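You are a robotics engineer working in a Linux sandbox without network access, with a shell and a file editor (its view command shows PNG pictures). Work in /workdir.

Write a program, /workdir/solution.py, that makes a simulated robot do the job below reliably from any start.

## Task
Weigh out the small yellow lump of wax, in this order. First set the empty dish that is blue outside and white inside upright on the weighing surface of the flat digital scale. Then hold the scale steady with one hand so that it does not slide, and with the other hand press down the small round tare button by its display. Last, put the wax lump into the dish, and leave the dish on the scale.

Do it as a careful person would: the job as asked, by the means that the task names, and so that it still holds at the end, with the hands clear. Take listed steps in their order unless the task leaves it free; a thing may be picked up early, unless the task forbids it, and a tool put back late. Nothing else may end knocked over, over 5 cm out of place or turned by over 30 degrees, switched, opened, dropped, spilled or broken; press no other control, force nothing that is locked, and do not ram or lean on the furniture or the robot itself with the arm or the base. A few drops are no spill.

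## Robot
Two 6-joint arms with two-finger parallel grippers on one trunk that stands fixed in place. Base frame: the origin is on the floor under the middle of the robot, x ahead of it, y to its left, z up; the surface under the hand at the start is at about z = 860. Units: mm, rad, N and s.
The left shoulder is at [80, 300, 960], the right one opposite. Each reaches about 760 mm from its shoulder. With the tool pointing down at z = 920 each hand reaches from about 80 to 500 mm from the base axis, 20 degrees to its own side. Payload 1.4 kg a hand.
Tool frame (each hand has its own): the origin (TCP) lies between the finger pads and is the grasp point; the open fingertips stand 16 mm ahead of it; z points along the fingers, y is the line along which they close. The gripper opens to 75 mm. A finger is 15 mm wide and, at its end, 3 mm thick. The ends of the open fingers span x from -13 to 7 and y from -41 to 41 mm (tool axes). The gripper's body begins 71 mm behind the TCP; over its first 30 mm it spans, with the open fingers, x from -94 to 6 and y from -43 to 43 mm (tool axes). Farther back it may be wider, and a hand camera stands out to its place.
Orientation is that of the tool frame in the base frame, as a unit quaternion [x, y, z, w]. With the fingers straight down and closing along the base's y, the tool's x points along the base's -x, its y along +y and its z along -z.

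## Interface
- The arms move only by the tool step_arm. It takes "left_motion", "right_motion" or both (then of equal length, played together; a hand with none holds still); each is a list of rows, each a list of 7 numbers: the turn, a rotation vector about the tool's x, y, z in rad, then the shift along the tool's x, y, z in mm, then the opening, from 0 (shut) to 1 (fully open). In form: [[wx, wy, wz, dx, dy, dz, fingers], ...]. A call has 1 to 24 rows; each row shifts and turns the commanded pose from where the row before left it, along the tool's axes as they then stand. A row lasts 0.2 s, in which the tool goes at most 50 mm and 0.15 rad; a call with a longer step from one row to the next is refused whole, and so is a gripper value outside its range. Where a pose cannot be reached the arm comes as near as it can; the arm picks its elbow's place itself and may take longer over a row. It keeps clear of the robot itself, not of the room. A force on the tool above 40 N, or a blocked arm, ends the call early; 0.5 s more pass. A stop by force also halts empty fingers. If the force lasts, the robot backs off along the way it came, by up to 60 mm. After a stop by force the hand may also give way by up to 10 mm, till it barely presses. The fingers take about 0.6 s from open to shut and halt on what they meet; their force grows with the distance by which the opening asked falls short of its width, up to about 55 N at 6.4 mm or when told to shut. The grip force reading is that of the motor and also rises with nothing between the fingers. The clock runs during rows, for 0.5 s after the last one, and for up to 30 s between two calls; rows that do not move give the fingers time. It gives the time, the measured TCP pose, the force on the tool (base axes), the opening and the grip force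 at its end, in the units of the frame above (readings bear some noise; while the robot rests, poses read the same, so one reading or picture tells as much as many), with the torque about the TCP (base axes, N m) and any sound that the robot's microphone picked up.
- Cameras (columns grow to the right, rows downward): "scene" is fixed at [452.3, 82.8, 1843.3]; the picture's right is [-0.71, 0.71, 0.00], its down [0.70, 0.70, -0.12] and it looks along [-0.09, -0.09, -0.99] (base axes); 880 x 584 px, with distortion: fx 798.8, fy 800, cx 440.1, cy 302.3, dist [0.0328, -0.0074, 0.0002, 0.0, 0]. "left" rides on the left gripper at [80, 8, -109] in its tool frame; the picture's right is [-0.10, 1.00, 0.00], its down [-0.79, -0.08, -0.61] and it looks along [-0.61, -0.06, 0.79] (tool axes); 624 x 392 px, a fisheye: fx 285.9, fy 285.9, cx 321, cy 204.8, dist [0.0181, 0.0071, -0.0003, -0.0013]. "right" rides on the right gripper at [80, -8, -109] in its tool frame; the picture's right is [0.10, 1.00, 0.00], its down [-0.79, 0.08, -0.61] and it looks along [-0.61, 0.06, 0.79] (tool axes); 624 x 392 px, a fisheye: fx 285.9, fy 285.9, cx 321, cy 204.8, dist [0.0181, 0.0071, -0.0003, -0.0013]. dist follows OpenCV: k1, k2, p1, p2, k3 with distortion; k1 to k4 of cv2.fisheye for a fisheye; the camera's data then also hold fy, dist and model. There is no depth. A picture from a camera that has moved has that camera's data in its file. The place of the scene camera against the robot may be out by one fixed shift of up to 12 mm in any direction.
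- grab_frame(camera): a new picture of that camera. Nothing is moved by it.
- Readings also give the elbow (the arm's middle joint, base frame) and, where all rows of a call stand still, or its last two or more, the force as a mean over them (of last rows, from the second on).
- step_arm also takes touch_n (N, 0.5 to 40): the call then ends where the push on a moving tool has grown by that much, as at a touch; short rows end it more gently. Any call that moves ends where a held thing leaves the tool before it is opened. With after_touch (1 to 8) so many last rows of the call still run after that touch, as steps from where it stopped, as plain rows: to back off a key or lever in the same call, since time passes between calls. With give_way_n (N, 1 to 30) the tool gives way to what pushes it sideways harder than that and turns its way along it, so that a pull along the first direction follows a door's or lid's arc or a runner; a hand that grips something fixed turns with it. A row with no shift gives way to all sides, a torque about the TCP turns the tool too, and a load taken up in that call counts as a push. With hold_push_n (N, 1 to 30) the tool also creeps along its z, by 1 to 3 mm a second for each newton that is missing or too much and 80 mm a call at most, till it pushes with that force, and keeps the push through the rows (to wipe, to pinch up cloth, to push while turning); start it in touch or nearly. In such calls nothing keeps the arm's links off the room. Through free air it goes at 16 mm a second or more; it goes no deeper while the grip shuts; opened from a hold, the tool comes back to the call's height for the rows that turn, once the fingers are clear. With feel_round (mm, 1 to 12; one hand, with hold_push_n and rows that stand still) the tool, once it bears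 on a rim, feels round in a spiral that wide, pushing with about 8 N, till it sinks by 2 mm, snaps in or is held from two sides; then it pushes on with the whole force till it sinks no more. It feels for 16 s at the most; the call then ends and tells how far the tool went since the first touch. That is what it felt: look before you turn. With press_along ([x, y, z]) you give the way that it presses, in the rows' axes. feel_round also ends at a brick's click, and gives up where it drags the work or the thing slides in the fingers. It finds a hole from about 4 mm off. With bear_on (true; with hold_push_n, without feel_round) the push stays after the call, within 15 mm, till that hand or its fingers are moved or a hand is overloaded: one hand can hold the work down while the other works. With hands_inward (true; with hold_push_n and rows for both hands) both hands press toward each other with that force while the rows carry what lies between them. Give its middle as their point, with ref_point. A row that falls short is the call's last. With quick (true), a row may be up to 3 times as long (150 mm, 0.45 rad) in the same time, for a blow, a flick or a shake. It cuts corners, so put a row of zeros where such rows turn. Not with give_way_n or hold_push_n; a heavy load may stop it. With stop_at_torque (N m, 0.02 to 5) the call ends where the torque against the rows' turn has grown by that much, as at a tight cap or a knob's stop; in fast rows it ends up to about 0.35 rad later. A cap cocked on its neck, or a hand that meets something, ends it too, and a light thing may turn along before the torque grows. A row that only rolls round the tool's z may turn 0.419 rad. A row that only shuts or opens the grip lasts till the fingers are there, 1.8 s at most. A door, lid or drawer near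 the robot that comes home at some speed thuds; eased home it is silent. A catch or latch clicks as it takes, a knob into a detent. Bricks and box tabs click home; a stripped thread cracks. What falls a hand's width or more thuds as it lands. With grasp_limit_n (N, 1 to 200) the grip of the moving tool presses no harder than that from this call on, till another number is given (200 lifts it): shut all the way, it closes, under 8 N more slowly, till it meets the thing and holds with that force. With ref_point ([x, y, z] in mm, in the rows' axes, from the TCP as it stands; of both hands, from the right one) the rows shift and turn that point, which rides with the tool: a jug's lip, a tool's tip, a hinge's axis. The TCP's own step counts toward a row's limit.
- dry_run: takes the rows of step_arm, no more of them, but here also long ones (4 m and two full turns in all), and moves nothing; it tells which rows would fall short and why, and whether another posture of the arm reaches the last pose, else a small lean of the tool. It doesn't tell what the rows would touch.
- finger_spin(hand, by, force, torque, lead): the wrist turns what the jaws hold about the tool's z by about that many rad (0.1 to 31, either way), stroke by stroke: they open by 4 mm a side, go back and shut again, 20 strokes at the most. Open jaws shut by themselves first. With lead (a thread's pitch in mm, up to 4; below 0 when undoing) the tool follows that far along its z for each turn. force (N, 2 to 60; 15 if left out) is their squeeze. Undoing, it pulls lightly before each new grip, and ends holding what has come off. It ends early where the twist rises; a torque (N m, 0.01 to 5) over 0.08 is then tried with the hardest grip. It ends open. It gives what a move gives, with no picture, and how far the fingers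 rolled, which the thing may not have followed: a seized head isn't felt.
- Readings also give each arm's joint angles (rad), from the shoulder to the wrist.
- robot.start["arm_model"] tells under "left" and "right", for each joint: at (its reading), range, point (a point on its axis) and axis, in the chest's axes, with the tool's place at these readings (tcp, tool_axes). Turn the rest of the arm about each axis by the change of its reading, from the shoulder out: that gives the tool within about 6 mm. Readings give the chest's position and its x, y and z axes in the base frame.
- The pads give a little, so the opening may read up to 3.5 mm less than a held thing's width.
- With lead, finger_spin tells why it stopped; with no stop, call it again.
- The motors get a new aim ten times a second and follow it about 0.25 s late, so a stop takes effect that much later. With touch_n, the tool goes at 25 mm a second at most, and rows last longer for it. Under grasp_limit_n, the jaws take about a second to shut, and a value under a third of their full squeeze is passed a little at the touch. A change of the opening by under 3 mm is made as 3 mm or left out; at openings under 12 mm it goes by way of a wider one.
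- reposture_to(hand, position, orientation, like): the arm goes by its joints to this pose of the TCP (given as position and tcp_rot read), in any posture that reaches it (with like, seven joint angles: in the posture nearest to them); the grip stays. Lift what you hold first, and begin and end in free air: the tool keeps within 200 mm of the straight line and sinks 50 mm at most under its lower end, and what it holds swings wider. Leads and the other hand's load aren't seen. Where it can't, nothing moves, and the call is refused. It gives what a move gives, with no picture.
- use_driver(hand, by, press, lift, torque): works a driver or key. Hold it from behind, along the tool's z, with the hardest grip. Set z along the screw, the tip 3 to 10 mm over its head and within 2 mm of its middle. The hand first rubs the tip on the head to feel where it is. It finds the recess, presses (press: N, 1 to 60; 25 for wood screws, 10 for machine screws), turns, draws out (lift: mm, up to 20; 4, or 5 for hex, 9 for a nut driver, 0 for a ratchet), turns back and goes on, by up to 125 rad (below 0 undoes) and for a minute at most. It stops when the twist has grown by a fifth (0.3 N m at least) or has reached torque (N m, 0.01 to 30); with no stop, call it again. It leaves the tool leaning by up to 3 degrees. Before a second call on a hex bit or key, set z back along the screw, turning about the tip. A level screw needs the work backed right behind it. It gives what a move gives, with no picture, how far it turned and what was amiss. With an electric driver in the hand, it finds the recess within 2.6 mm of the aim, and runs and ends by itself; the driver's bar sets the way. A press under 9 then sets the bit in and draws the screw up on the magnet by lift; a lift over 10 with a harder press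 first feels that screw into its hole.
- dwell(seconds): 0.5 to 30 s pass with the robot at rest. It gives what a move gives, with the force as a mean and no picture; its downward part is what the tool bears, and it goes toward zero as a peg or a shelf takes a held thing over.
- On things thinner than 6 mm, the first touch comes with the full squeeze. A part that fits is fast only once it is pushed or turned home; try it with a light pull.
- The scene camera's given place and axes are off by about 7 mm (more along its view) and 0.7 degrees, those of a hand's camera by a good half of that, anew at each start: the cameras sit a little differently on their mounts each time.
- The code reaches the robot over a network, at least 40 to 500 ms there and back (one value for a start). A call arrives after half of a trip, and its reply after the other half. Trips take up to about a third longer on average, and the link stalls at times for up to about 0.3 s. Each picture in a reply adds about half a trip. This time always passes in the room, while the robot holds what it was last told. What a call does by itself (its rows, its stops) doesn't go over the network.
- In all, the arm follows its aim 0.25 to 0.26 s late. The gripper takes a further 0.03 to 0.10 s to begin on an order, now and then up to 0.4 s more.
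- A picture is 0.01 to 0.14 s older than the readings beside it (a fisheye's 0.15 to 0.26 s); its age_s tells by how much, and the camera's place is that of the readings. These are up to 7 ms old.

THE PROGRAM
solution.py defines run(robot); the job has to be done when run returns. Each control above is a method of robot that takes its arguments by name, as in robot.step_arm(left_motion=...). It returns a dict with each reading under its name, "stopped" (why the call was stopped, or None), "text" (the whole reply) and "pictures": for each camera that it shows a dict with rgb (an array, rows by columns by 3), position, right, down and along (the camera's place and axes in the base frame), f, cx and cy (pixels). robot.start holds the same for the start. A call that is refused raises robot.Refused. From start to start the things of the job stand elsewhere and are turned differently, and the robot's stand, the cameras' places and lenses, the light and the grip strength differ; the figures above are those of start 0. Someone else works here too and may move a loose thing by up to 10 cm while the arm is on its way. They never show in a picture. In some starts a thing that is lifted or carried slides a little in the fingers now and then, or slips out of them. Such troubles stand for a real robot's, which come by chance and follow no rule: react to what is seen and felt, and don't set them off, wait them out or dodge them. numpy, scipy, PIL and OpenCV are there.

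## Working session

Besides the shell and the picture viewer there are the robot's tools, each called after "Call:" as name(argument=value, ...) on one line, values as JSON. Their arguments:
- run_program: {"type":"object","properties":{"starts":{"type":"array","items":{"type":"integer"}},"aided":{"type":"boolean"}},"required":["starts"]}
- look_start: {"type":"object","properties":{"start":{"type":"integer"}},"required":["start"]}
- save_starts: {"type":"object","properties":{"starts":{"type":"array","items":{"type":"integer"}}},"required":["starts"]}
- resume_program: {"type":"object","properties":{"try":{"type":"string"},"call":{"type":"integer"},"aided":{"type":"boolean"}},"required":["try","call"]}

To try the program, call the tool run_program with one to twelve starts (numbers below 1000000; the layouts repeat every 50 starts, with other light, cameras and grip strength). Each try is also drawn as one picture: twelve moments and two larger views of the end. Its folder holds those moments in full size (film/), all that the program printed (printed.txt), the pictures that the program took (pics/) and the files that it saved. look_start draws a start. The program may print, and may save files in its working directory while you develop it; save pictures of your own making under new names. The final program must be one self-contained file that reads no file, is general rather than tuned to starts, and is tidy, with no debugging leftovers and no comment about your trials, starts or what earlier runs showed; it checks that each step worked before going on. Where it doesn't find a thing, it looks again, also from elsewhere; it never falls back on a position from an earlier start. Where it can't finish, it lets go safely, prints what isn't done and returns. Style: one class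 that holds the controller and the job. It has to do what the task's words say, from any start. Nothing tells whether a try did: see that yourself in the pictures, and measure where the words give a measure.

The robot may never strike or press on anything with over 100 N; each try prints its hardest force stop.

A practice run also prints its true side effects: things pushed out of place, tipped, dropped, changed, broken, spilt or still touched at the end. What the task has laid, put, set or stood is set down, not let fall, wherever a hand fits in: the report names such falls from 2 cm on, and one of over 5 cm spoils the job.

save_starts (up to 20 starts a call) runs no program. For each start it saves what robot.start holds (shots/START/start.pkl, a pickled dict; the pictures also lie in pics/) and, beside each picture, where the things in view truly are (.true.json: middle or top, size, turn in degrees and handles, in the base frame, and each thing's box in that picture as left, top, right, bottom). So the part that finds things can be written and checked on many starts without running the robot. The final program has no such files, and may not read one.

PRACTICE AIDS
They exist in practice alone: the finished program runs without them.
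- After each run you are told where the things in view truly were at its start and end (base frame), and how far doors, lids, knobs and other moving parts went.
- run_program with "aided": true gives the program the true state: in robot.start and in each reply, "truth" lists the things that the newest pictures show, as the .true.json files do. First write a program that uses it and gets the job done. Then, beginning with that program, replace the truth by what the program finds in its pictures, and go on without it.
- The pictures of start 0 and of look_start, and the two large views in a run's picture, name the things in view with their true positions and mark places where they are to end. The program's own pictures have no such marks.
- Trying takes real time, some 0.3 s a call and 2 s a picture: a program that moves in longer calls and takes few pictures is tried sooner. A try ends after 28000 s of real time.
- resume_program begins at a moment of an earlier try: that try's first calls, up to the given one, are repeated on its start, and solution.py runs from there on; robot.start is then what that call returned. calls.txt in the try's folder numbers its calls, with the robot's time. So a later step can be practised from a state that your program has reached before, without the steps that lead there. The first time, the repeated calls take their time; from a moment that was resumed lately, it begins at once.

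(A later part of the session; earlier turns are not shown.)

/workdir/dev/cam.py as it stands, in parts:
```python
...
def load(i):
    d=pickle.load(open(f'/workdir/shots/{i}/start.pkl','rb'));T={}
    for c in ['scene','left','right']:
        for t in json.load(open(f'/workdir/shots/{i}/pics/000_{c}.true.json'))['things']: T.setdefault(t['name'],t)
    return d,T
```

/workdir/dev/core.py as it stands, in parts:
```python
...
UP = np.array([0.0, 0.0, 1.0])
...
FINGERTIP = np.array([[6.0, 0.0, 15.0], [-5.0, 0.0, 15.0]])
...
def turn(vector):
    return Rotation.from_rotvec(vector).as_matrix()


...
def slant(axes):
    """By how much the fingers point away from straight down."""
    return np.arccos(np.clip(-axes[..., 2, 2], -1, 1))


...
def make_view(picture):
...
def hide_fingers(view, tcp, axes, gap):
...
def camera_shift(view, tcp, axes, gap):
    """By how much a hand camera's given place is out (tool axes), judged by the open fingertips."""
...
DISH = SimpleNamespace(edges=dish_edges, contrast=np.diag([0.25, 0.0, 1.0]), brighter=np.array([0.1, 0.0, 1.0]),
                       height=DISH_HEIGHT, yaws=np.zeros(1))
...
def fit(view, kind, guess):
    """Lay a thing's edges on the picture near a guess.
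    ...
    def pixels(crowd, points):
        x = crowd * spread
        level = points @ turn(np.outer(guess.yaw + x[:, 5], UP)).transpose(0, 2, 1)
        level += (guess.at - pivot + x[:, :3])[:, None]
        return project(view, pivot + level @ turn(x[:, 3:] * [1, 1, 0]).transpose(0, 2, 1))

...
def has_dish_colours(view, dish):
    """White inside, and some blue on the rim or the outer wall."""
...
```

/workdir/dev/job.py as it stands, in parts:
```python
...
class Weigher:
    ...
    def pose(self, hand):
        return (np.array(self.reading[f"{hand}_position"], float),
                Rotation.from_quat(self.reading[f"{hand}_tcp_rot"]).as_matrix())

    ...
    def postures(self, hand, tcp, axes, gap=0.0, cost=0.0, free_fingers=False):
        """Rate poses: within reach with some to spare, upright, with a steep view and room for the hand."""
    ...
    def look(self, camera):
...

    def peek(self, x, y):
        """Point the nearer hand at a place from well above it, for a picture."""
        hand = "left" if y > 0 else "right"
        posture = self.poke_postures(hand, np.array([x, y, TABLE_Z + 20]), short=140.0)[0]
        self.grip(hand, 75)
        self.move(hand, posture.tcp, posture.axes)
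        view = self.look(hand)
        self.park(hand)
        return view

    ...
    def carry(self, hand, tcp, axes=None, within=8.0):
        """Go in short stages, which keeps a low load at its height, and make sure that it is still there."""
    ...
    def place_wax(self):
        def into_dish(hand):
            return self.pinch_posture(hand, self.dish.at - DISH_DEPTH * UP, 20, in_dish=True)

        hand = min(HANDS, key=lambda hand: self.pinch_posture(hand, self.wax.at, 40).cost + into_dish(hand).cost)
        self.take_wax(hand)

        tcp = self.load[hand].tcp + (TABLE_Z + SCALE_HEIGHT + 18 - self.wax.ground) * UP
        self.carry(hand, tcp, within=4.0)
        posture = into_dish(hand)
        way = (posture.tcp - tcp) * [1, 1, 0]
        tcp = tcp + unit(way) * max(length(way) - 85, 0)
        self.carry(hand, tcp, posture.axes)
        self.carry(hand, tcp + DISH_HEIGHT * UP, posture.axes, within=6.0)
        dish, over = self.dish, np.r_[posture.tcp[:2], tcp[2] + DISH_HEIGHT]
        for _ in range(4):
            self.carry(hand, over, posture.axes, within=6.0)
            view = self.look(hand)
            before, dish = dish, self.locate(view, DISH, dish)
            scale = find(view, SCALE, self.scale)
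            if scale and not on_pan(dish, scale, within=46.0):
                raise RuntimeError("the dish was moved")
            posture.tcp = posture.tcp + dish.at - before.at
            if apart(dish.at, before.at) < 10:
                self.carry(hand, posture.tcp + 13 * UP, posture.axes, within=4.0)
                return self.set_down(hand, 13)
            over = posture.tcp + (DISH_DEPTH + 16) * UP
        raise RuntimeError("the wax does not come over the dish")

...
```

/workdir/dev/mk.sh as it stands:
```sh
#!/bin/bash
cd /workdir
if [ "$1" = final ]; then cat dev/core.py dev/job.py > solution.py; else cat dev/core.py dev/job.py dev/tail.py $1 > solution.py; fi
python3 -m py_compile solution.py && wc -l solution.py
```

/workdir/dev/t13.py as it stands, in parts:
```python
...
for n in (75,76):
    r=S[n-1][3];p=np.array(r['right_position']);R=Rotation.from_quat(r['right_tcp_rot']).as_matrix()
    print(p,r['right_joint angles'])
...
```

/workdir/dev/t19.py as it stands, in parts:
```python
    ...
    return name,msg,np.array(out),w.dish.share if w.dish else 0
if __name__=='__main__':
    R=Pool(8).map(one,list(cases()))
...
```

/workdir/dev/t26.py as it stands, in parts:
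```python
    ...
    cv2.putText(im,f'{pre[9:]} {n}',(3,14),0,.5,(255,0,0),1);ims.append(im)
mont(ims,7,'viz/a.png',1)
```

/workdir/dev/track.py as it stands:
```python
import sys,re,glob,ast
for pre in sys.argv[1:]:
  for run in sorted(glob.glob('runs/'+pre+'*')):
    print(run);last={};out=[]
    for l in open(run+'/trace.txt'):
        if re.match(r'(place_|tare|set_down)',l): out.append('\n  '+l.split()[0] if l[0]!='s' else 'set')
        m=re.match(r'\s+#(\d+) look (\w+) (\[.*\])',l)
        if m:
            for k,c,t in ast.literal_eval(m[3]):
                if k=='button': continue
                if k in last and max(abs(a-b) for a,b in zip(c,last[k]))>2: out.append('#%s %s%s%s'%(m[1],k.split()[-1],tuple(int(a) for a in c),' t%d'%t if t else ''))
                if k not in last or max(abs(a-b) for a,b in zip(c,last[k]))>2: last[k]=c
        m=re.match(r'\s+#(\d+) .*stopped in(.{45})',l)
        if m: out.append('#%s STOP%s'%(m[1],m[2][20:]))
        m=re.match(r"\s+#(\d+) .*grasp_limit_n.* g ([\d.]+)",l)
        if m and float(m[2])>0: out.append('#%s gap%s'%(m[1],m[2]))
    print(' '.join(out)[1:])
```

View /workdir/viz/c4.png

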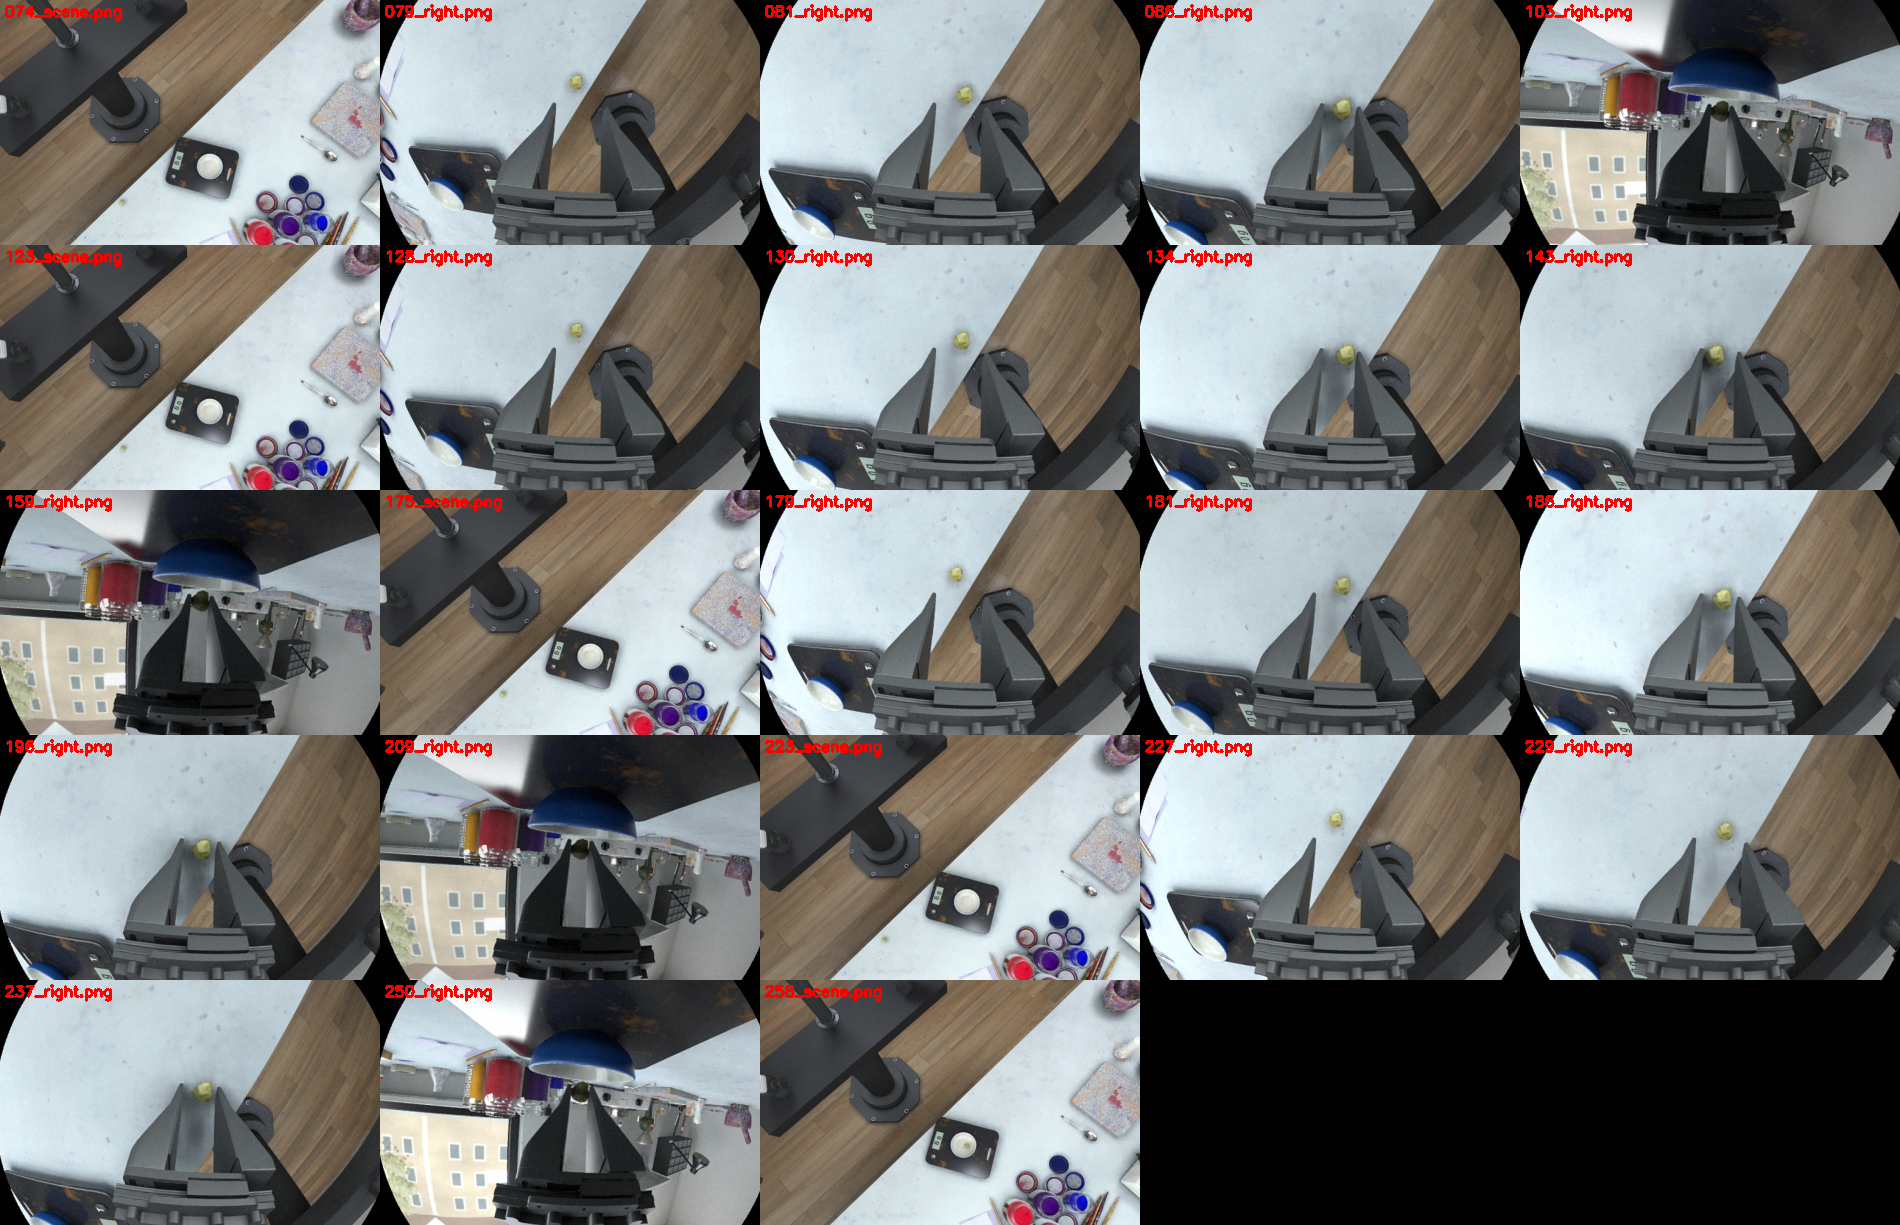

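View /workdir/viz/c5.png

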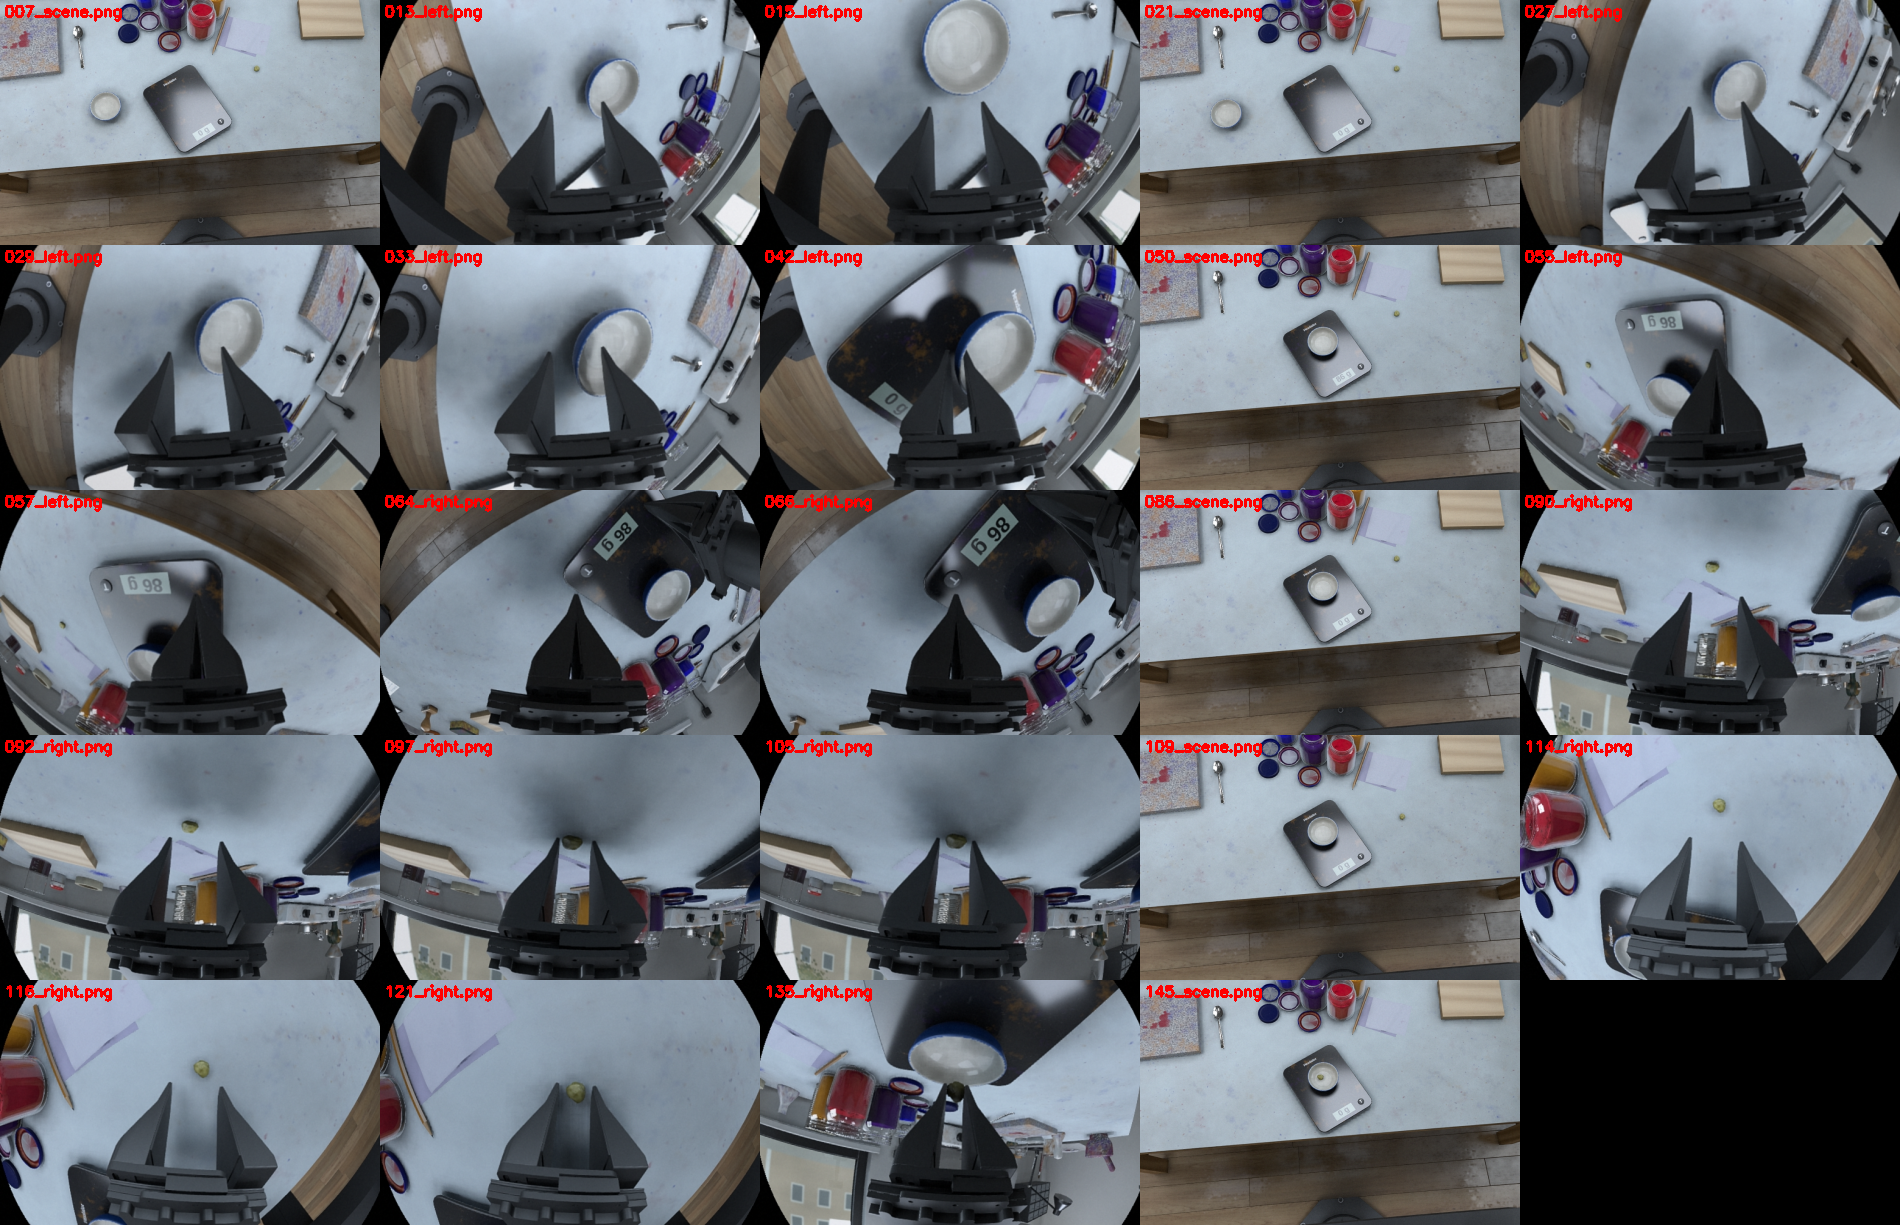

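```bash
cd /workdir; cat runs/040_start45/pics/103_right.json | head -c 900; echo; python3 - <<'E'
import json,glob,os,numpy as np
for run in sorted(glob.glob('runs/039*')+glob.glob('runs/040*')+glob.glob('runs/038*')):
    out=[]
    for p in sorted(glob.glob(run+'/pics/*.json')):
        if 'scene' in p or 'true' in p: continue
        out.append(p)
    sc=[p for p in sorted(glob.glob(run+'/pics/*scene.json'))][-1]
    last=[p for p in out if os.path.basename(p)<os.path.basename(sc)][-1]
    d=json.load(open(last))
    al=np.array(d['along']); dn=np.array(d['down'])
    z=0.79*al-0.61*dn
    print(run[5:],os.path.basename(last),'cam z over rim %.0f'%(d['position'][2]-908),'slant %.0f'%np.degrees(np.arccos(-z[2]/np.linalg.norm(z))),'tcp',np.round(np.array(d['position'])+al*135))
for n in ('103','159','209','250'):
    d=json.load(open(f'runs/040_start45/pics/{n}_right.json'));al=np.array(d['along']); dn=np.array(d['down']);z=0.79*al-0.61*dn
    print(n,d['position'],np.degrees(np.arccos(-z[2]/np.linalg.norm(z))))
E
```

```text
{"position": [565.4, -50.1, 926.1], "right": [-0.4965, 0.8641, -0.0813], "down": [-0.1804, -0.0112, 0.9835], "along": [0.849, 0.5031, 0.1615], "f": 285.9, "cx": 321.0, "cy": 204.8, "fy": 285.9, "dist": [0.0181, 0.0071, -0.0003, -0.0013], "model": "fisheye", "age_s": 0.187}
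038_start58 142_right.json cam z over rim 46 slant 45 tcp [623.  -5. 937.]
038_start69 094_right.json cam z over rim 139 slant 5 tcp [ 460. -156.  948.]
038_start72 111_right.json cam z over rim 150 slant 3 tcp [ 486. -113.  950.]
038_start77 100_right.json cam z over rim 102 slant 25 tcp [548. -95. 948.]
038_start78 099_right.json cam z over rim 50 slant 45 tcp [622. -14. 940.]
038_start79 107_right.json cam z over rim 104 slant 20 tcp [ 542. -115.  939.]
039_start30 096_right.json cam z over rim 114 slant 18 tcp [469.  -9. 945.]
039_start31 099_right.json cam z over rim 29 slant 55 tcp [639.  42. 942.]
039_start32 097_right.json cam z over rim 101 slant 24 tcp [547. -96. 946.]
039_start33 098_right.json cam z over rim 105 slant 21 tcp [512. -57. 944.]
039_start34 116_right.json cam z over rim 34 slant 48 tcp [612.  37. 933.]
039_start35 094_right.json cam z over rim 92 slant 28 tcp [562. -77. 944.]
039_start36 133_right.json cam z over rim 62 slant 45 tcp [589.  -4. 951.]
039_start37 098_right.json cam z over rim 58 slant 45 tcp [626. -24. 948.]
039_start38 112_right.json cam z over rim 123 slant 12 tcp [ 513. -146.  944.]
039_start39 106_right.json cam z over rim 54 slant 36 tcp [572.  -1. 923.]
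040_start40 094_right.json cam z over rim 98 slant 24 tcp [524. -31. 942.]
040_start41 099_right.json cam z over rim 139 slant 3 tcp [ 446. -169.  944.]
040_start42 097_right.json cam z over rim 113 slant 18 tcp [503. -69. 945.]
040_start43 096_right.json cam z over rim 91 slant 29 tcp [556. -48. 944.]
040_start44 096_right.json cam z over rim 98 slant 25 tcp [ 556. -115.  943.]
040_start45 250_right.json cam z over rim 27 slant 59 tcp [670.   8. 950.]
040_start46 092_right.json cam z over rim 112 slant 19 tcp [489. -25. 945.]
040_start47 135_right.json cam z over rim 72 slant 36 tcp [548.  38. 943.]
040_start48 100_right.json cam z over rim 92 slant 30 tcp [562. -60. 948.]
040_start49 098_right.json cam z over rim 72 slant 37 tcp [595. -41. 945.]
103 [565.4, -50.1, 926.1] 61.75351665292078
159 [564.2, -52.1, 928.3] 61.1238126067026
209 [563.2, -48.8, 924.9] 61.195103063823844
250 [553.3, -59.0, 935.1] 58.63547502418356
```

```bash
cd /workdir; cp dev/job.py dev/job_b4.py; cp dev/core.py dev/core_b4.py; python3 - <<'E'
p='dev/job.py'; s=open(p).read()
old='''    def peek(self, x, y):'''
new='''    def look_down(self, hand):
        """Look with a loaded hand. If it slants far ahead, its camera lies low and is rolled up for the picture."""
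        tcp, axes = self.pose(hand)
        if slant(axes) < 0.7:
            return self.look(hand)
        rolled = self.postures(hand, np.array([tcp, tcp]), axes @ turn(np.outer([-1.4, 1.4], UP)))[0]
        self.carry(hand, tcp, rolled.axes)
        view = self.look(hand)
        self.carry(hand, tcp, axes)
        return view

    def peek(self, x, y):'''
assert s.count(old)==1; s=s.replace(old,new)
old='''            self.carry(hand, over, posture.axes, within=6.0)
            view = self.look(hand)
'''
assert s.count(old)==1; s=s.replace(old,old.replace('self.look(','self.look_down('))
open(p,'w').write(s)
E
dev/mk.sh
```

```text
1093 solution.py
```

Call:
run_program(starts=[45,95,145,31,34,58], aided=true)

```text
start 45: the program ran to its end; ended at 249 s after 91 calls; force stops 0; side effects: none; picture: runs/041_start45/film.png
truly, at the start (base frame, mm): weighing dish middle [653.0, 238.0, 875.0], turned 3.0 degrees; pigment scale pan top [683.0, 7.0, 878.0], turned -61.0 degrees; pigment scale middle [667.0, -2.0, 869.0], turned -61.0 degrees; pigment scale tare button middle [619.0, -92.0, 879.0], slid to -0.0 (shut 0.0, open 2.0); wax lump middle [559.0, -272.0, 865.0], turned 103.0 degrees; recipe card middle [630.0, -680.0, 860.0], its own corners [[588.0, -619.0, 860.0], [597.0, -746.0, 860.0], [672.0, -741.0, 860.0], [663.0, -614.0, 860.0]], 100% lying open
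truly, at the end (base frame, mm): weighing dish middle [679.0, 15.0, 893.0], turned -27.0 degrees; pigment scale pan top [683.0, 7.0, 878.0], turned -61.0 degrees; pigment scale middle [667.0, -2.0, 869.0], turned -61.0 degrees; pigment scale tare button middle [619.0, -92.0, 879.0], slid to -0.0 (shut 0.0, open 2.0); wax lump middle [684.0, 22.0, 891.0], turned 18.0 degrees; recipe card middle [630.0, -680.0, 860.0], its own corners [[588.0, -619.0, 860.0], [597.0, -746.0, 860.0], [672.0, -741.0, 860.0], [663.0, -614.0, 860.0]], 100% lying open
truly, parts that move: pigment scale tare button slides from 0 (shut) to 2 (open) mm: -0 at the start, -0 to 2 on the way, -0 at the end
The wax is weighed out.

start 95: the program ran to its end; ended at 256 s after 100 calls; force stops 0; side effects: none; picture: runs/041_start95/film.png
truly, at the start (base frame, mm): weighing dish middle [653.0, 238.0, 875.0], turned 3.0 degrees; pigment scale pan top [683.0, 7.0, 878.0], turned -61.0 degrees; pigment scale middle [667.0, -2.0, 869.0], turned -61.0 degrees; pigment scale tare button middle [619.0, -92.0, 879.0], slid to -0.0 (shut 0.0, open 2.0); wax lump middle [559.0, -272.0, 865.0], turned 103.0 degrees; recipe card middle [630.0, -680.0, 860.0], its own corners [[588.0, -619.0, 860.0], [597.0, -746.0, 860.0], [672.0, -741.0, 860.0], [663.0, -614.0, 860.0]], 100% lying open
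truly, at the end (base frame, mm): weighing dish middle [683.0, 2.0, 893.0], turned -11.0 degrees; pigment scale pan top [683.0, 7.0, 878.0], turned -61.0 degrees; pigment scale middle [667.0, -2.0, 869.0], turned -61.0 degrees; pigment scale tare button middle [619.0, -92.0, 879.0], slid to -0.0 (shut 0.0, open 2.0); wax lump middle [701.0, -5.0, 891.0], turned 12.0 degrees; recipe card middle [630.0, -680.0, 860.0], its own corners [[588.0, -619.0, 860.0], [597.0, -746.0, 860.0], [672.0, -741.0, 860.0], [663.0, -614.0, 860.0]], 100% lying open
truly, parts that move: pigment scale tare button slides from 0 (shut) to 2 (open) mm: -0 at the start, -0 to 2 on the way, -0 at the end
Trouble: a thing was moved as the hand came near.
Trouble: the right hand was stopped (stopped in row 9 (right hand): the held thing left the tool; the commanded pose is now the measured one).
The wax is weighed out.

start 145: the program ran to its end; ended at 414 s after 158 calls; force stops 0; side effects: none; picture: runs/041_start145/film.png
truly, at the start (base frame, mm): weighing dish middle [653.0, 238.0, 875.0], turned 3.0 degrees; pigment scale pan top [683.0, 7.0, 878.0], turned -61.0 degrees; pigment scale middle [667.0, -2.0, 869.0], turned -61.0 degrees; pigment scale tare button middle [619.0, -92.0, 879.0], slid to -0.0 (shut 0.0, open 2.0); wax lump middle [559.0, -272.0, 865.0], turned 103.0 degrees; recipe card middle [630.0, -680.0, 860.0], its own corners [[588.0, -619.0, 860.0], [597.0, -746.0, 860.0], [672.0, -741.0, 860.0], [663.0, -614.0, 860.0]], 100% lying open
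truly, at the end (base frame, mm): weighing dish middle [685.0, 17.0, 893.0], turned -53.0 degrees; pigment scale pan top [683.0, 7.0, 878.0], turned -61.0 degrees; pigment scale middle [667.0, -2.0, 869.0], turned -61.0 degrees; pigment scale tare button middle [619.0, -92.0, 879.0], slid to -0.0 (shut 0.0, open 2.0); wax lump middle [696.0, 19.0, 891.0], turned 7.0 degrees; recipe card middle [630.0, -680.0, 860.0], its own corners [[588.0, -619.0, 860.0], [597.0, -746.0, 860.0], [672.0, -741.0, 860.0], [663.0, -614.0, 860.0]], 100% lying open
truly, parts that move: pigment scale tare button slides from 0 (shut) to 2 (open) mm: -0 at the start, -0 to 2 on the way, -0 at the end
Trouble: a thing was moved as the hand came near.
Trouble: the hand cannot see the dish.
The wax is weighed out.

start 31: the program ran to its end; ended at 274 s after 97 calls; force stops 0; side effects: none; picture: runs/041_start31/film.png
truly, at the start (base frame, mm): weighing dish middle [568.0, 272.0, 875.0], turned -97.0 degrees; pigment scale pan top [652.0, 54.0, 878.0], turned -109.0 degrees; pigment scale middle [635.0, 60.0, 869.0], turned -109.0 degrees; pigment scale tare button middle [536.0, 36.0, 879.0], slid to -0.0 (shut 0.0, open 2.0); wax lump middle [517.0, -205.0, 865.0], turned 18.0 degrees; recipe card middle [580.0, -630.0, 860.0], its own corners [[538.0, -569.0, 860.0], [547.0, -696.0, 860.0], [622.0, -691.0, 860.0], [613.0, -564.0, 860.0]], 100% lying open; batch stamp middle [730.0, -570.0, 899.0], turned -90.0 degrees
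truly, at the end (base frame, mm): weighing dish middle [642.0, 53.0, 893.0], turned -141.0 degrees; pigment scale pan top [652.0, 54.0, 878.0], turned -109.0 degrees; pigment scale middle [635.0, 60.0, 869.0], turned -109.0 degrees; pigment scale tare button middle [536.0, 36.0, 879.0], slid to -0.0 (shut 0.0, open 2.0); wax lump middle [655.0, 61.0, 891.0], turned -39.0 degrees; recipe card middle [580.0, -630.0, 860.0], its own corners [[538.0, -569.0, 860.0], [547.0, -696.0, 860.0], [622.0, -691.0, 860.0], [613.0, -564.0, 860.0]], 100% lying open; ink pad middle [630.0, -800.0, 868.0], turned -90.0 degrees
truly, parts that move: pigment scale tare button slides from 0 (shut) to 2 (open) mm: -0 at the start, -0 to 2 on the way, -0 at the end
Trouble: a thing was moved as the hand came near.
The wax is weighed out.

start 34: the program ran to its end; ended at 279 s after 108 calls; force stops 0; side effects: none; picture: runs/041_start34/film.png
truly, at the start (base frame, mm): weighing dish middle [635.0, 234.0, 875.0], turned 100.0 degrees; pigment scale pan top [603.0, 43.0, 878.0], turned -109.0 degrees; pigment scale middle [586.0, 49.0, 869.0], turned -109.0 degrees; pigment scale tare button middle [487.0, 25.0, 879.0], slid to -0.0 (shut 0.0, open 2.0); wax lump middle [585.0, -185.0, 865.0], turned -61.0 degrees; recipe card middle [580.0, -630.0, 860.0], its own corners [[538.0, -569.0, 860.0], [547.0, -696.0, 860.0], [622.0, -691.0, 860.0], [613.0, -564.0, 860.0]], 100% lying open; batch stamp middle [730.0, -570.0, 899.0], turned -90.0 degrees
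truly, at the end (base frame, mm): weighing dish middle [603.0, 38.0, 893.0], turned 94.0 degrees; pigment scale pan top [603.0, 43.0, 878.0], turned -109.0 degrees; pigment scale middle [586.0, 49.0, 869.0], turned -109.0 degrees; pigment scale tare button middle [487.0, 25.0, 879.0], slid to -0.0 (shut 0.0, open 2.0); wax lump middle [614.0, 46.0, 891.0], turned 64.0 degrees; recipe card middle [580.0, -630.0, 860.0], its own corners [[538.0, -569.0, 860.0], [547.0, -696.0, 860.0], [622.0, -691.0, 860.0], [613.0, -564.0, 860.0]], 100% lying open; ink pad middle [630.0, -800.0, 868.0], turned -90.0 degrees; batch stamp middle [730.0, -570.0, 899.0], turned -90.0 degrees
truly, parts that move: pigment scale tare button slides from 0 (shut) to 2 (open) mm: -0 at the start, -0 to 2 on the way, -0 at the end
The wax is weighed out.

start 58: the program ran to its end; ended at 318 s after 131 calls; force stops 0; side effects: none; picture: runs/041_start58/film.png
truly, at the start (base frame, mm): weighing dish middle [510.0, 272.0, 875.0], turned -105.0 degrees; pigment scale pan top [617.0, 9.0, 878.0], turned -95.0 degrees; pigment scale middle [599.0, 10.0, 869.0], turned -95.0 degrees; pigment scale tare button middle [509.0, -38.0, 879.0], slid to -0.0 (shut 0.0, open 2.0); wax lump middle [671.0, -196.0, 865.0], turned 53.0 degrees; pestle middle [557.0, 829.0, 954.0], turned -34.0 degrees; mortar middle [586.0, 810.0, 905.0], turned -60.0 degrees; recipe card middle [530.0, -680.0, 860.0], its own corners [[488.0, -619.0, 860.0], [497.0, -746.0, 860.0], [572.0, -741.0, 860.0], [563.0, -614.0, 860.0]], 100% lying open; white tissue middle [797.0, -174.0, 861.0], its own corners [[768.0, -100.0, 861.0], [727.0, -212.0, 860.0], [825.0, -248.0, 860.0], [866.0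, -136.0, 862.0]], 100% lying open; batch stamp middle [680.0, -620.0, 899.0], turned -90.0 degrees; lilac tissue middle [799.0, -153.0, 860.0], its own corners [[777.0, -76.0, 860.0], [726.0, -184.0, 860.0], [821.0, -229.0, 860.0], [872.0, -121.0, 860.0]], 100% lying open; porcelain muller middle [735.0, 660.0, 911.0], turned -90.0 degrees; birch painting panel middle [830.0, -420.0, 869.0], turned -94.0 degrees
truly, at the end (base frame, mm): weighing dish middle [625.0, 1.0, 893.0], turned -120.0 degrees; pigment scale pan top [617.0, 8.0, 878.0], turned -95.0 degrees; pigment scale middle [599.0, 10.0, 869.0], turned -95.0 degrees; pigment scale tare button middle [509.0, -38.0, 879.0], slid to -0.0 (shut 0.0, open 2.0); wax lump middle [612.0, 5.0, 891.0], turned 73.0 degrees; batch stamp middle [680.0, -620.0, 899.0], turned -90.0 degrees; mortar middle [586.0, 810.0, 905.0], turned -60.0 degrees; ink pad middle [580.0, -850.0, 868.0], turned -90.0 degrees
truly, parts that move: pigment scale tare button slides from 0 (shut) to 2 (open) mm: -0 at the start, -0 to 2 on the way, -0 at the end
Trouble: the scale or the dish was moved.
Trouble: the left hand was stopped (stopped in row 7 (left hand): the held thing left the tool; the commanded pose is now the measured one).
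Trouble: the right hand was stopped (stopped in row 22 (right hand): the held thing left the tool; the commanded pose is now the measured one).
The wax is weighed out.
```

```bash
cd /workdir; python3 dev/track.py 041; python3 - <<'E'
import cv2,glob,os,json,numpy as np
ims=[]
for run in sorted(glob.glob('runs/041*')):
    for p in sorted(glob.glob(run+'/pics/*right.png'))[-3:]:
        im=cv2.resize(cv2.imread(p),(312,196),interpolation=cv2.INTER_AREA)
        cv2.putText(im,run[9:]+' '+os.path.basename(p),(4,16),0,0.5,(0,0,255),2); ims.append(im)
cv2.imwrite('viz/c6.png',np.vstack([np.hstack(ims[i:i+6]) for i in range(0,len(ims),6)]))
E
```

```text
runs/041_start145
  place_dish #11 dish(604, 156, 875) 
  place_dish #25 gap13.0 #30 dish(676, 21, 918) t12 set #36 dish(685, 13, 893) 
  tare 
  place_wax #82 gap15.1 #98 dish(688, 17, 893) #98 lump(691, 24, 921) t59 set #115 lump(562, -276, 865) 
  place_wax #133 gap15.1 #146 lump(698, 23, 918) t61 #150 lump(688, 23, 927) t59 set #158 dish(685, 17, 893) #158 lump(696, 19, 891)
runs/041_start31
  place_dish #11 dish(649, 218, 875) 
  place_dish #25 gap12.5 #30 dish(645, 61, 911) t3 set #36 dish(652, 57, 893) 
  tare 
  place_wax #78 gap17.3 #89 lump(642, 59, 939) t63 set #97 dish(642, 53, 893) #97 lump(655, 61, 891)
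runs/041_start34
  place_dish #15 gap12.4 #21 dish(606, 46, 913) t2 set #27 dish(613, 42, 893) 
  tare 
  place_wax #76 gap14.9 #88 lump(612, 31, 940) t69 #92 lump(612, 41, 930) t70 set #102 dish(603, 38, 893) #102 lump(614, 46, 891)
runs/041_start45
  place_dish #15 gap13.4 #22 dish(671, 20, 915) t9 set #28 dish(679, 14, 893) 
  tare 
  place_wax #66 lump(565, -270, 865) #67 gap15.3 #80 dish(679, 11, 893) #80 lump(688, 15, 919) t58 set #91 dish(679, 15, 893) #91 lump(684, 22, 891)
runs/041_start58
  place_dish #15 gap3.5 #23 dish(624, 5, 914) t12 set #29 dish(627, 0, 893) 
  tare #35 dish(567, 34, 893) 
  place_dish #58 gap12.5 #61 STOPthe held thing left the t #65 dish(625, 1, 893) 
  tare 
  place_wax #110 gap15.8 #122 lump(606, 3, 932) t54 #126 lump(627, -5, 930) t56 #127 STOP: the held thing left the #131 lump(612, 5, 891) t160
runs/041_start95
  place_dish #11 dish(707, 237, 875) 
  place_dish #25 gap12.2 #34 dish(675, 14, 916) t10 set #40 dish(684, 8, 893) 
  tare 
  place_wax #81 lump(567, -269, 865) #82 gap15.0 #94 dish(683, 2, 893) #94 lump(692, 13, 916) t56 #97 STOP the held thing left the  #100 lump(701, -5, 891) t157
```

View /workdir/viz/c6.png

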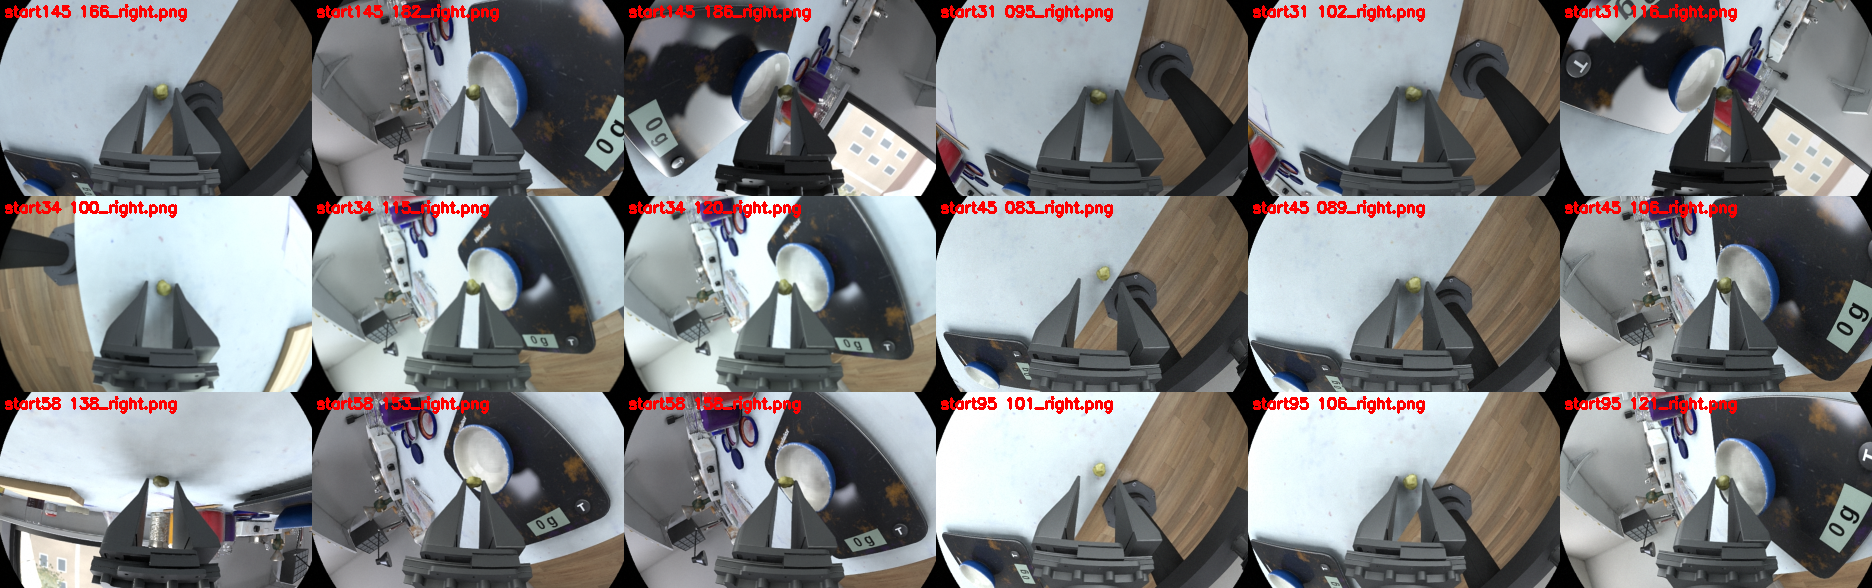

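```bash
cd /workdir; cp dev/job_b4.py dev/job.py; dev/mk.sh final; md5sum solution.py; cat dev/t23.py | head -40; cat dev/pics.py | head -30
```

```text
1008 solution.py
8a642c16e2e66884a19534db619a310a  solution.py
import sys,time;sys.path.insert(0,'dev')
exec(open('dev/core.py').read()+open('dev/job.py').read())
from cam import load
d,T=load(8);w=Weigher(SimpleNamespace(start=d))
for r in range(560,740,20):
    p=w.pinch_posture('right',np.array([80+r,-300,860.]),40);q=w.rim_posture('right',np.array([80+r,-300,890.]));u=w.pinch_posture('right',np.array([80+r,-300,885.]),20,True);k=w.poke_postures('right',np.array([80+r,-300,880.]))[0]
    print(r,*['%s %.0f cost %.0f |'%(n,np.degrees(slant(x.axes)),x.cost) for n,x in (('wax',p),('rim',q),('in',u),('poke',k))])
f=lambda k,g=lambda t:t['centre']:sorted(int(min(np.hypot(*(np.array(g(load(i)[1][k])[:2])-[80,s])) for s in (300,-300))) for i in range(30))
print(f('wax lump'));print(f('pigment scale'))
import sys,pickle,glob,json,re,numpy as np,cv2
sys.path.insert(0,'dev')
from core import *
np.set_printoptions(precision=2,suppress=True,linewidth=200)
def pic(name):
    d=json.load(open(name[:-4]+'.json'));d['rgb']=cv2.imread(name)[...,::-1].copy();return d
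def looks(pre):
    run=sorted(glob.glob('runs/'+pre+'*'))[0];L=pickle.load(open(run+'/log.pkl','rb'))
    ls=[e for e in L if e[0]=='look'];files=sorted(glob.glob(run+'/pics/*.png'));files=files[len(files)-len(ls):]
    sh=re.findall(r'camera_shift  -> \[(.*)\]',open(run+'/trace.txt').read())
    shift={h:np.array(s.split(),float) for h,s in zip(('left','right'),sh)}
    def get(n):
        e,f=[(e,f) for e,f in zip(ls,files) if e[1]==n][0];v=make_view(pic(f));h=e[2]
        if h!='scene':
            r=e[3];tcp=np.array(r[h+'_position']);R=Rotation.from_quat(r[h+'_tcp_rot']).as_matrix()
            v.at+=R@shift[h];hide_fingers(v,tcp,R,r[h+'_finger_gap']);v.tip=tcp+R@FINGERTIP[0]
        return v,{t['name']:t for t in e[4] or []}
    return get,[e[1] for e in ls]
```

```bash
cd /workdir; cat > dev/flat.py <<'E'
import sys,pickle,glob,json,numpy as np,cv2
sys.path.insert(0,'dev')
from core import *
np.set_printoptions(precision=1,suppress=True,linewidth=200)
def pic(name):
    d=json.load(open(name[:-4]+'.json'));d['rgb']=cv2.imread(name)[...,::-1].copy();return d
S=pickle.load(open(sorted(glob.glob('shots/*/start.pkl'))[0],'rb'))
R0=Rotation.from_quat(S['right_tcp_rot']).as_matrix();v0=make_view(S['pictures']['right'])
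M=R0.T@v0.axes;P=R0.T@(v0.at-np.array(S['right_position']))
def pose(v):
    R=v.axes@M.T;return v.at-R@P,R
def view(run,n,gap=15):
    v=make_view(pic(f'runs/{run}/pics/000_right.png'));sh=camera_shift(v,*pose(v),74.9)
    v=make_view(pic(f'runs/{run}/pics/{n:03d}_right.png'));t,R=pose(v);v.at+=R@sh;hide_fingers(v,t,R,gap);v.tip=t+R@FINGERTIP[0]
    return v
CASES=[('040_start45',103,(665,3)),('040_start45',159,(665,3)),('040_start45',209,(665,3)),('040_start45',250,(665,3)),('039_start31',99,(640,54)),('039_start34',112,(612,43)),('039_start34',116,(612,43)),('038_start58',142,(627,0)),('038_start78',99,(630,-14)),('039_start39',106,(573,6)),('039_start37',98,(630,-25)),('040_start49',98,(599,-37))]
if __name__=='__main__':
  ims=[]
  for run,n,xy in CASES:
    v=view(run,n);out=[]
    for off in ([0,0,0],[10,8,0],[-8,-10,0]):
        d=fit(v,DISH,SimpleNamespace(at=np.array([*xy,908.])+off,yaw=0.))
        out.append('%s s%.2f c%d'%(d.at-v.tip,d.share,has_dish_colours(v,d)))
    print(run,n,*out,sep=' | ')
    im=cv2.resize(v.rgb[...,::-1],None,fx=2,fy=2)
    for p in d.pixels(DISH.edges(v.at-d.at).points): cv2.circle(im,tuple((p*2+0.5).astype(int)),1,(0,255,0),-1)
    ims.append(im[80:420,400:880])
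  cv2.imwrite('viz/a.png',np.vstack([np.hstack(ims[i:i+4]) for i in range(0,len(ims),4)]))
E
python3 dev/flat.py
```

```text
040_start45 | 103 | [-11.1  -5.6  -6.7] s0.70 c0 | [-11.1  -5.6  -6.7] s0.70 c0 | [-14.1  -9.1  -6.4] s0.61 c0
040_start45 | 159 | [-6.4  0.9 -7.9] s0.78 c0 | [-8.4 -1.6 -7.6] s0.77 c0 | [-6.2  0.8 -7.9] s0.77 c0
040_start45 | 209 | [-6.  -3.  -4.7] s0.68 c0 | [-6.5 -3.4 -4.6] s0.68 c0 | [-10.   -7.6  -4.5] s0.66 c0
040_start45 | 250 | [-4.8 -3.8 -7. ] s0.70 c1 | [-4.7 -3.7 -7.1] s0.70 c1 | [-8.6 -7.4 -6.7] s0.61 c1
039_start31 | 99 | [  4.7   3.7 -26.1] s0.89 c1 | [  5.2   3.9 -26.2] s0.89 c1 | [  5.    3.8 -26.2] s0.89 c1
039_start34 | 112 | [  7.4  16.7 -23.6] s0.86 c1 | [  7.4  16.8 -23.6] s0.86 c1 | [  7.3  16.6 -23.5] s0.86 c1
039_start34 | 116 | [  1.8  -0.4 -18.8] s0.72 c1 | [  1.7  -0.4 -18.8] s0.72 c1 | [  1.8  -0.4 -18.9] s0.72 c1
038_start58 | 142 | [  3.1  -0.9 -15.2] s0.80 c1 | [  3.1  -0.9 -15.2] s0.80 c1 | [  3.1  -0.8 -15.2] s0.80 c1
038_start78 | 99 | [  3.3  -3.4 -15.7] s0.91 c1 | [  3.4  -3.4 -15.7] s0.91 c1 | [  3.4  -3.4 -15.7] s0.91 c1
039_start39 | 106 | [  6.3   2.3 -10. ] s0.71 c1 | [  6.3   2.3 -10. ] s0.71 c1 | [  6.3   2.3 -10. ] s0.71 c1
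039_start37 | 98 | [ -5.7   0.3 -17.5] s0.78 c1 | [ -5.7   0.3 -17.5] s0.78 c1 | [ -5.7   0.3 -17.4] s0.78 c1
040_start49 | 98 | [ -1.    2.7 -16.5] s0.86 c1 | [ -1.1   2.7 -16.5] s0.85 c1 | [ -1.    2.7 -16.4] s0.86 c1
```

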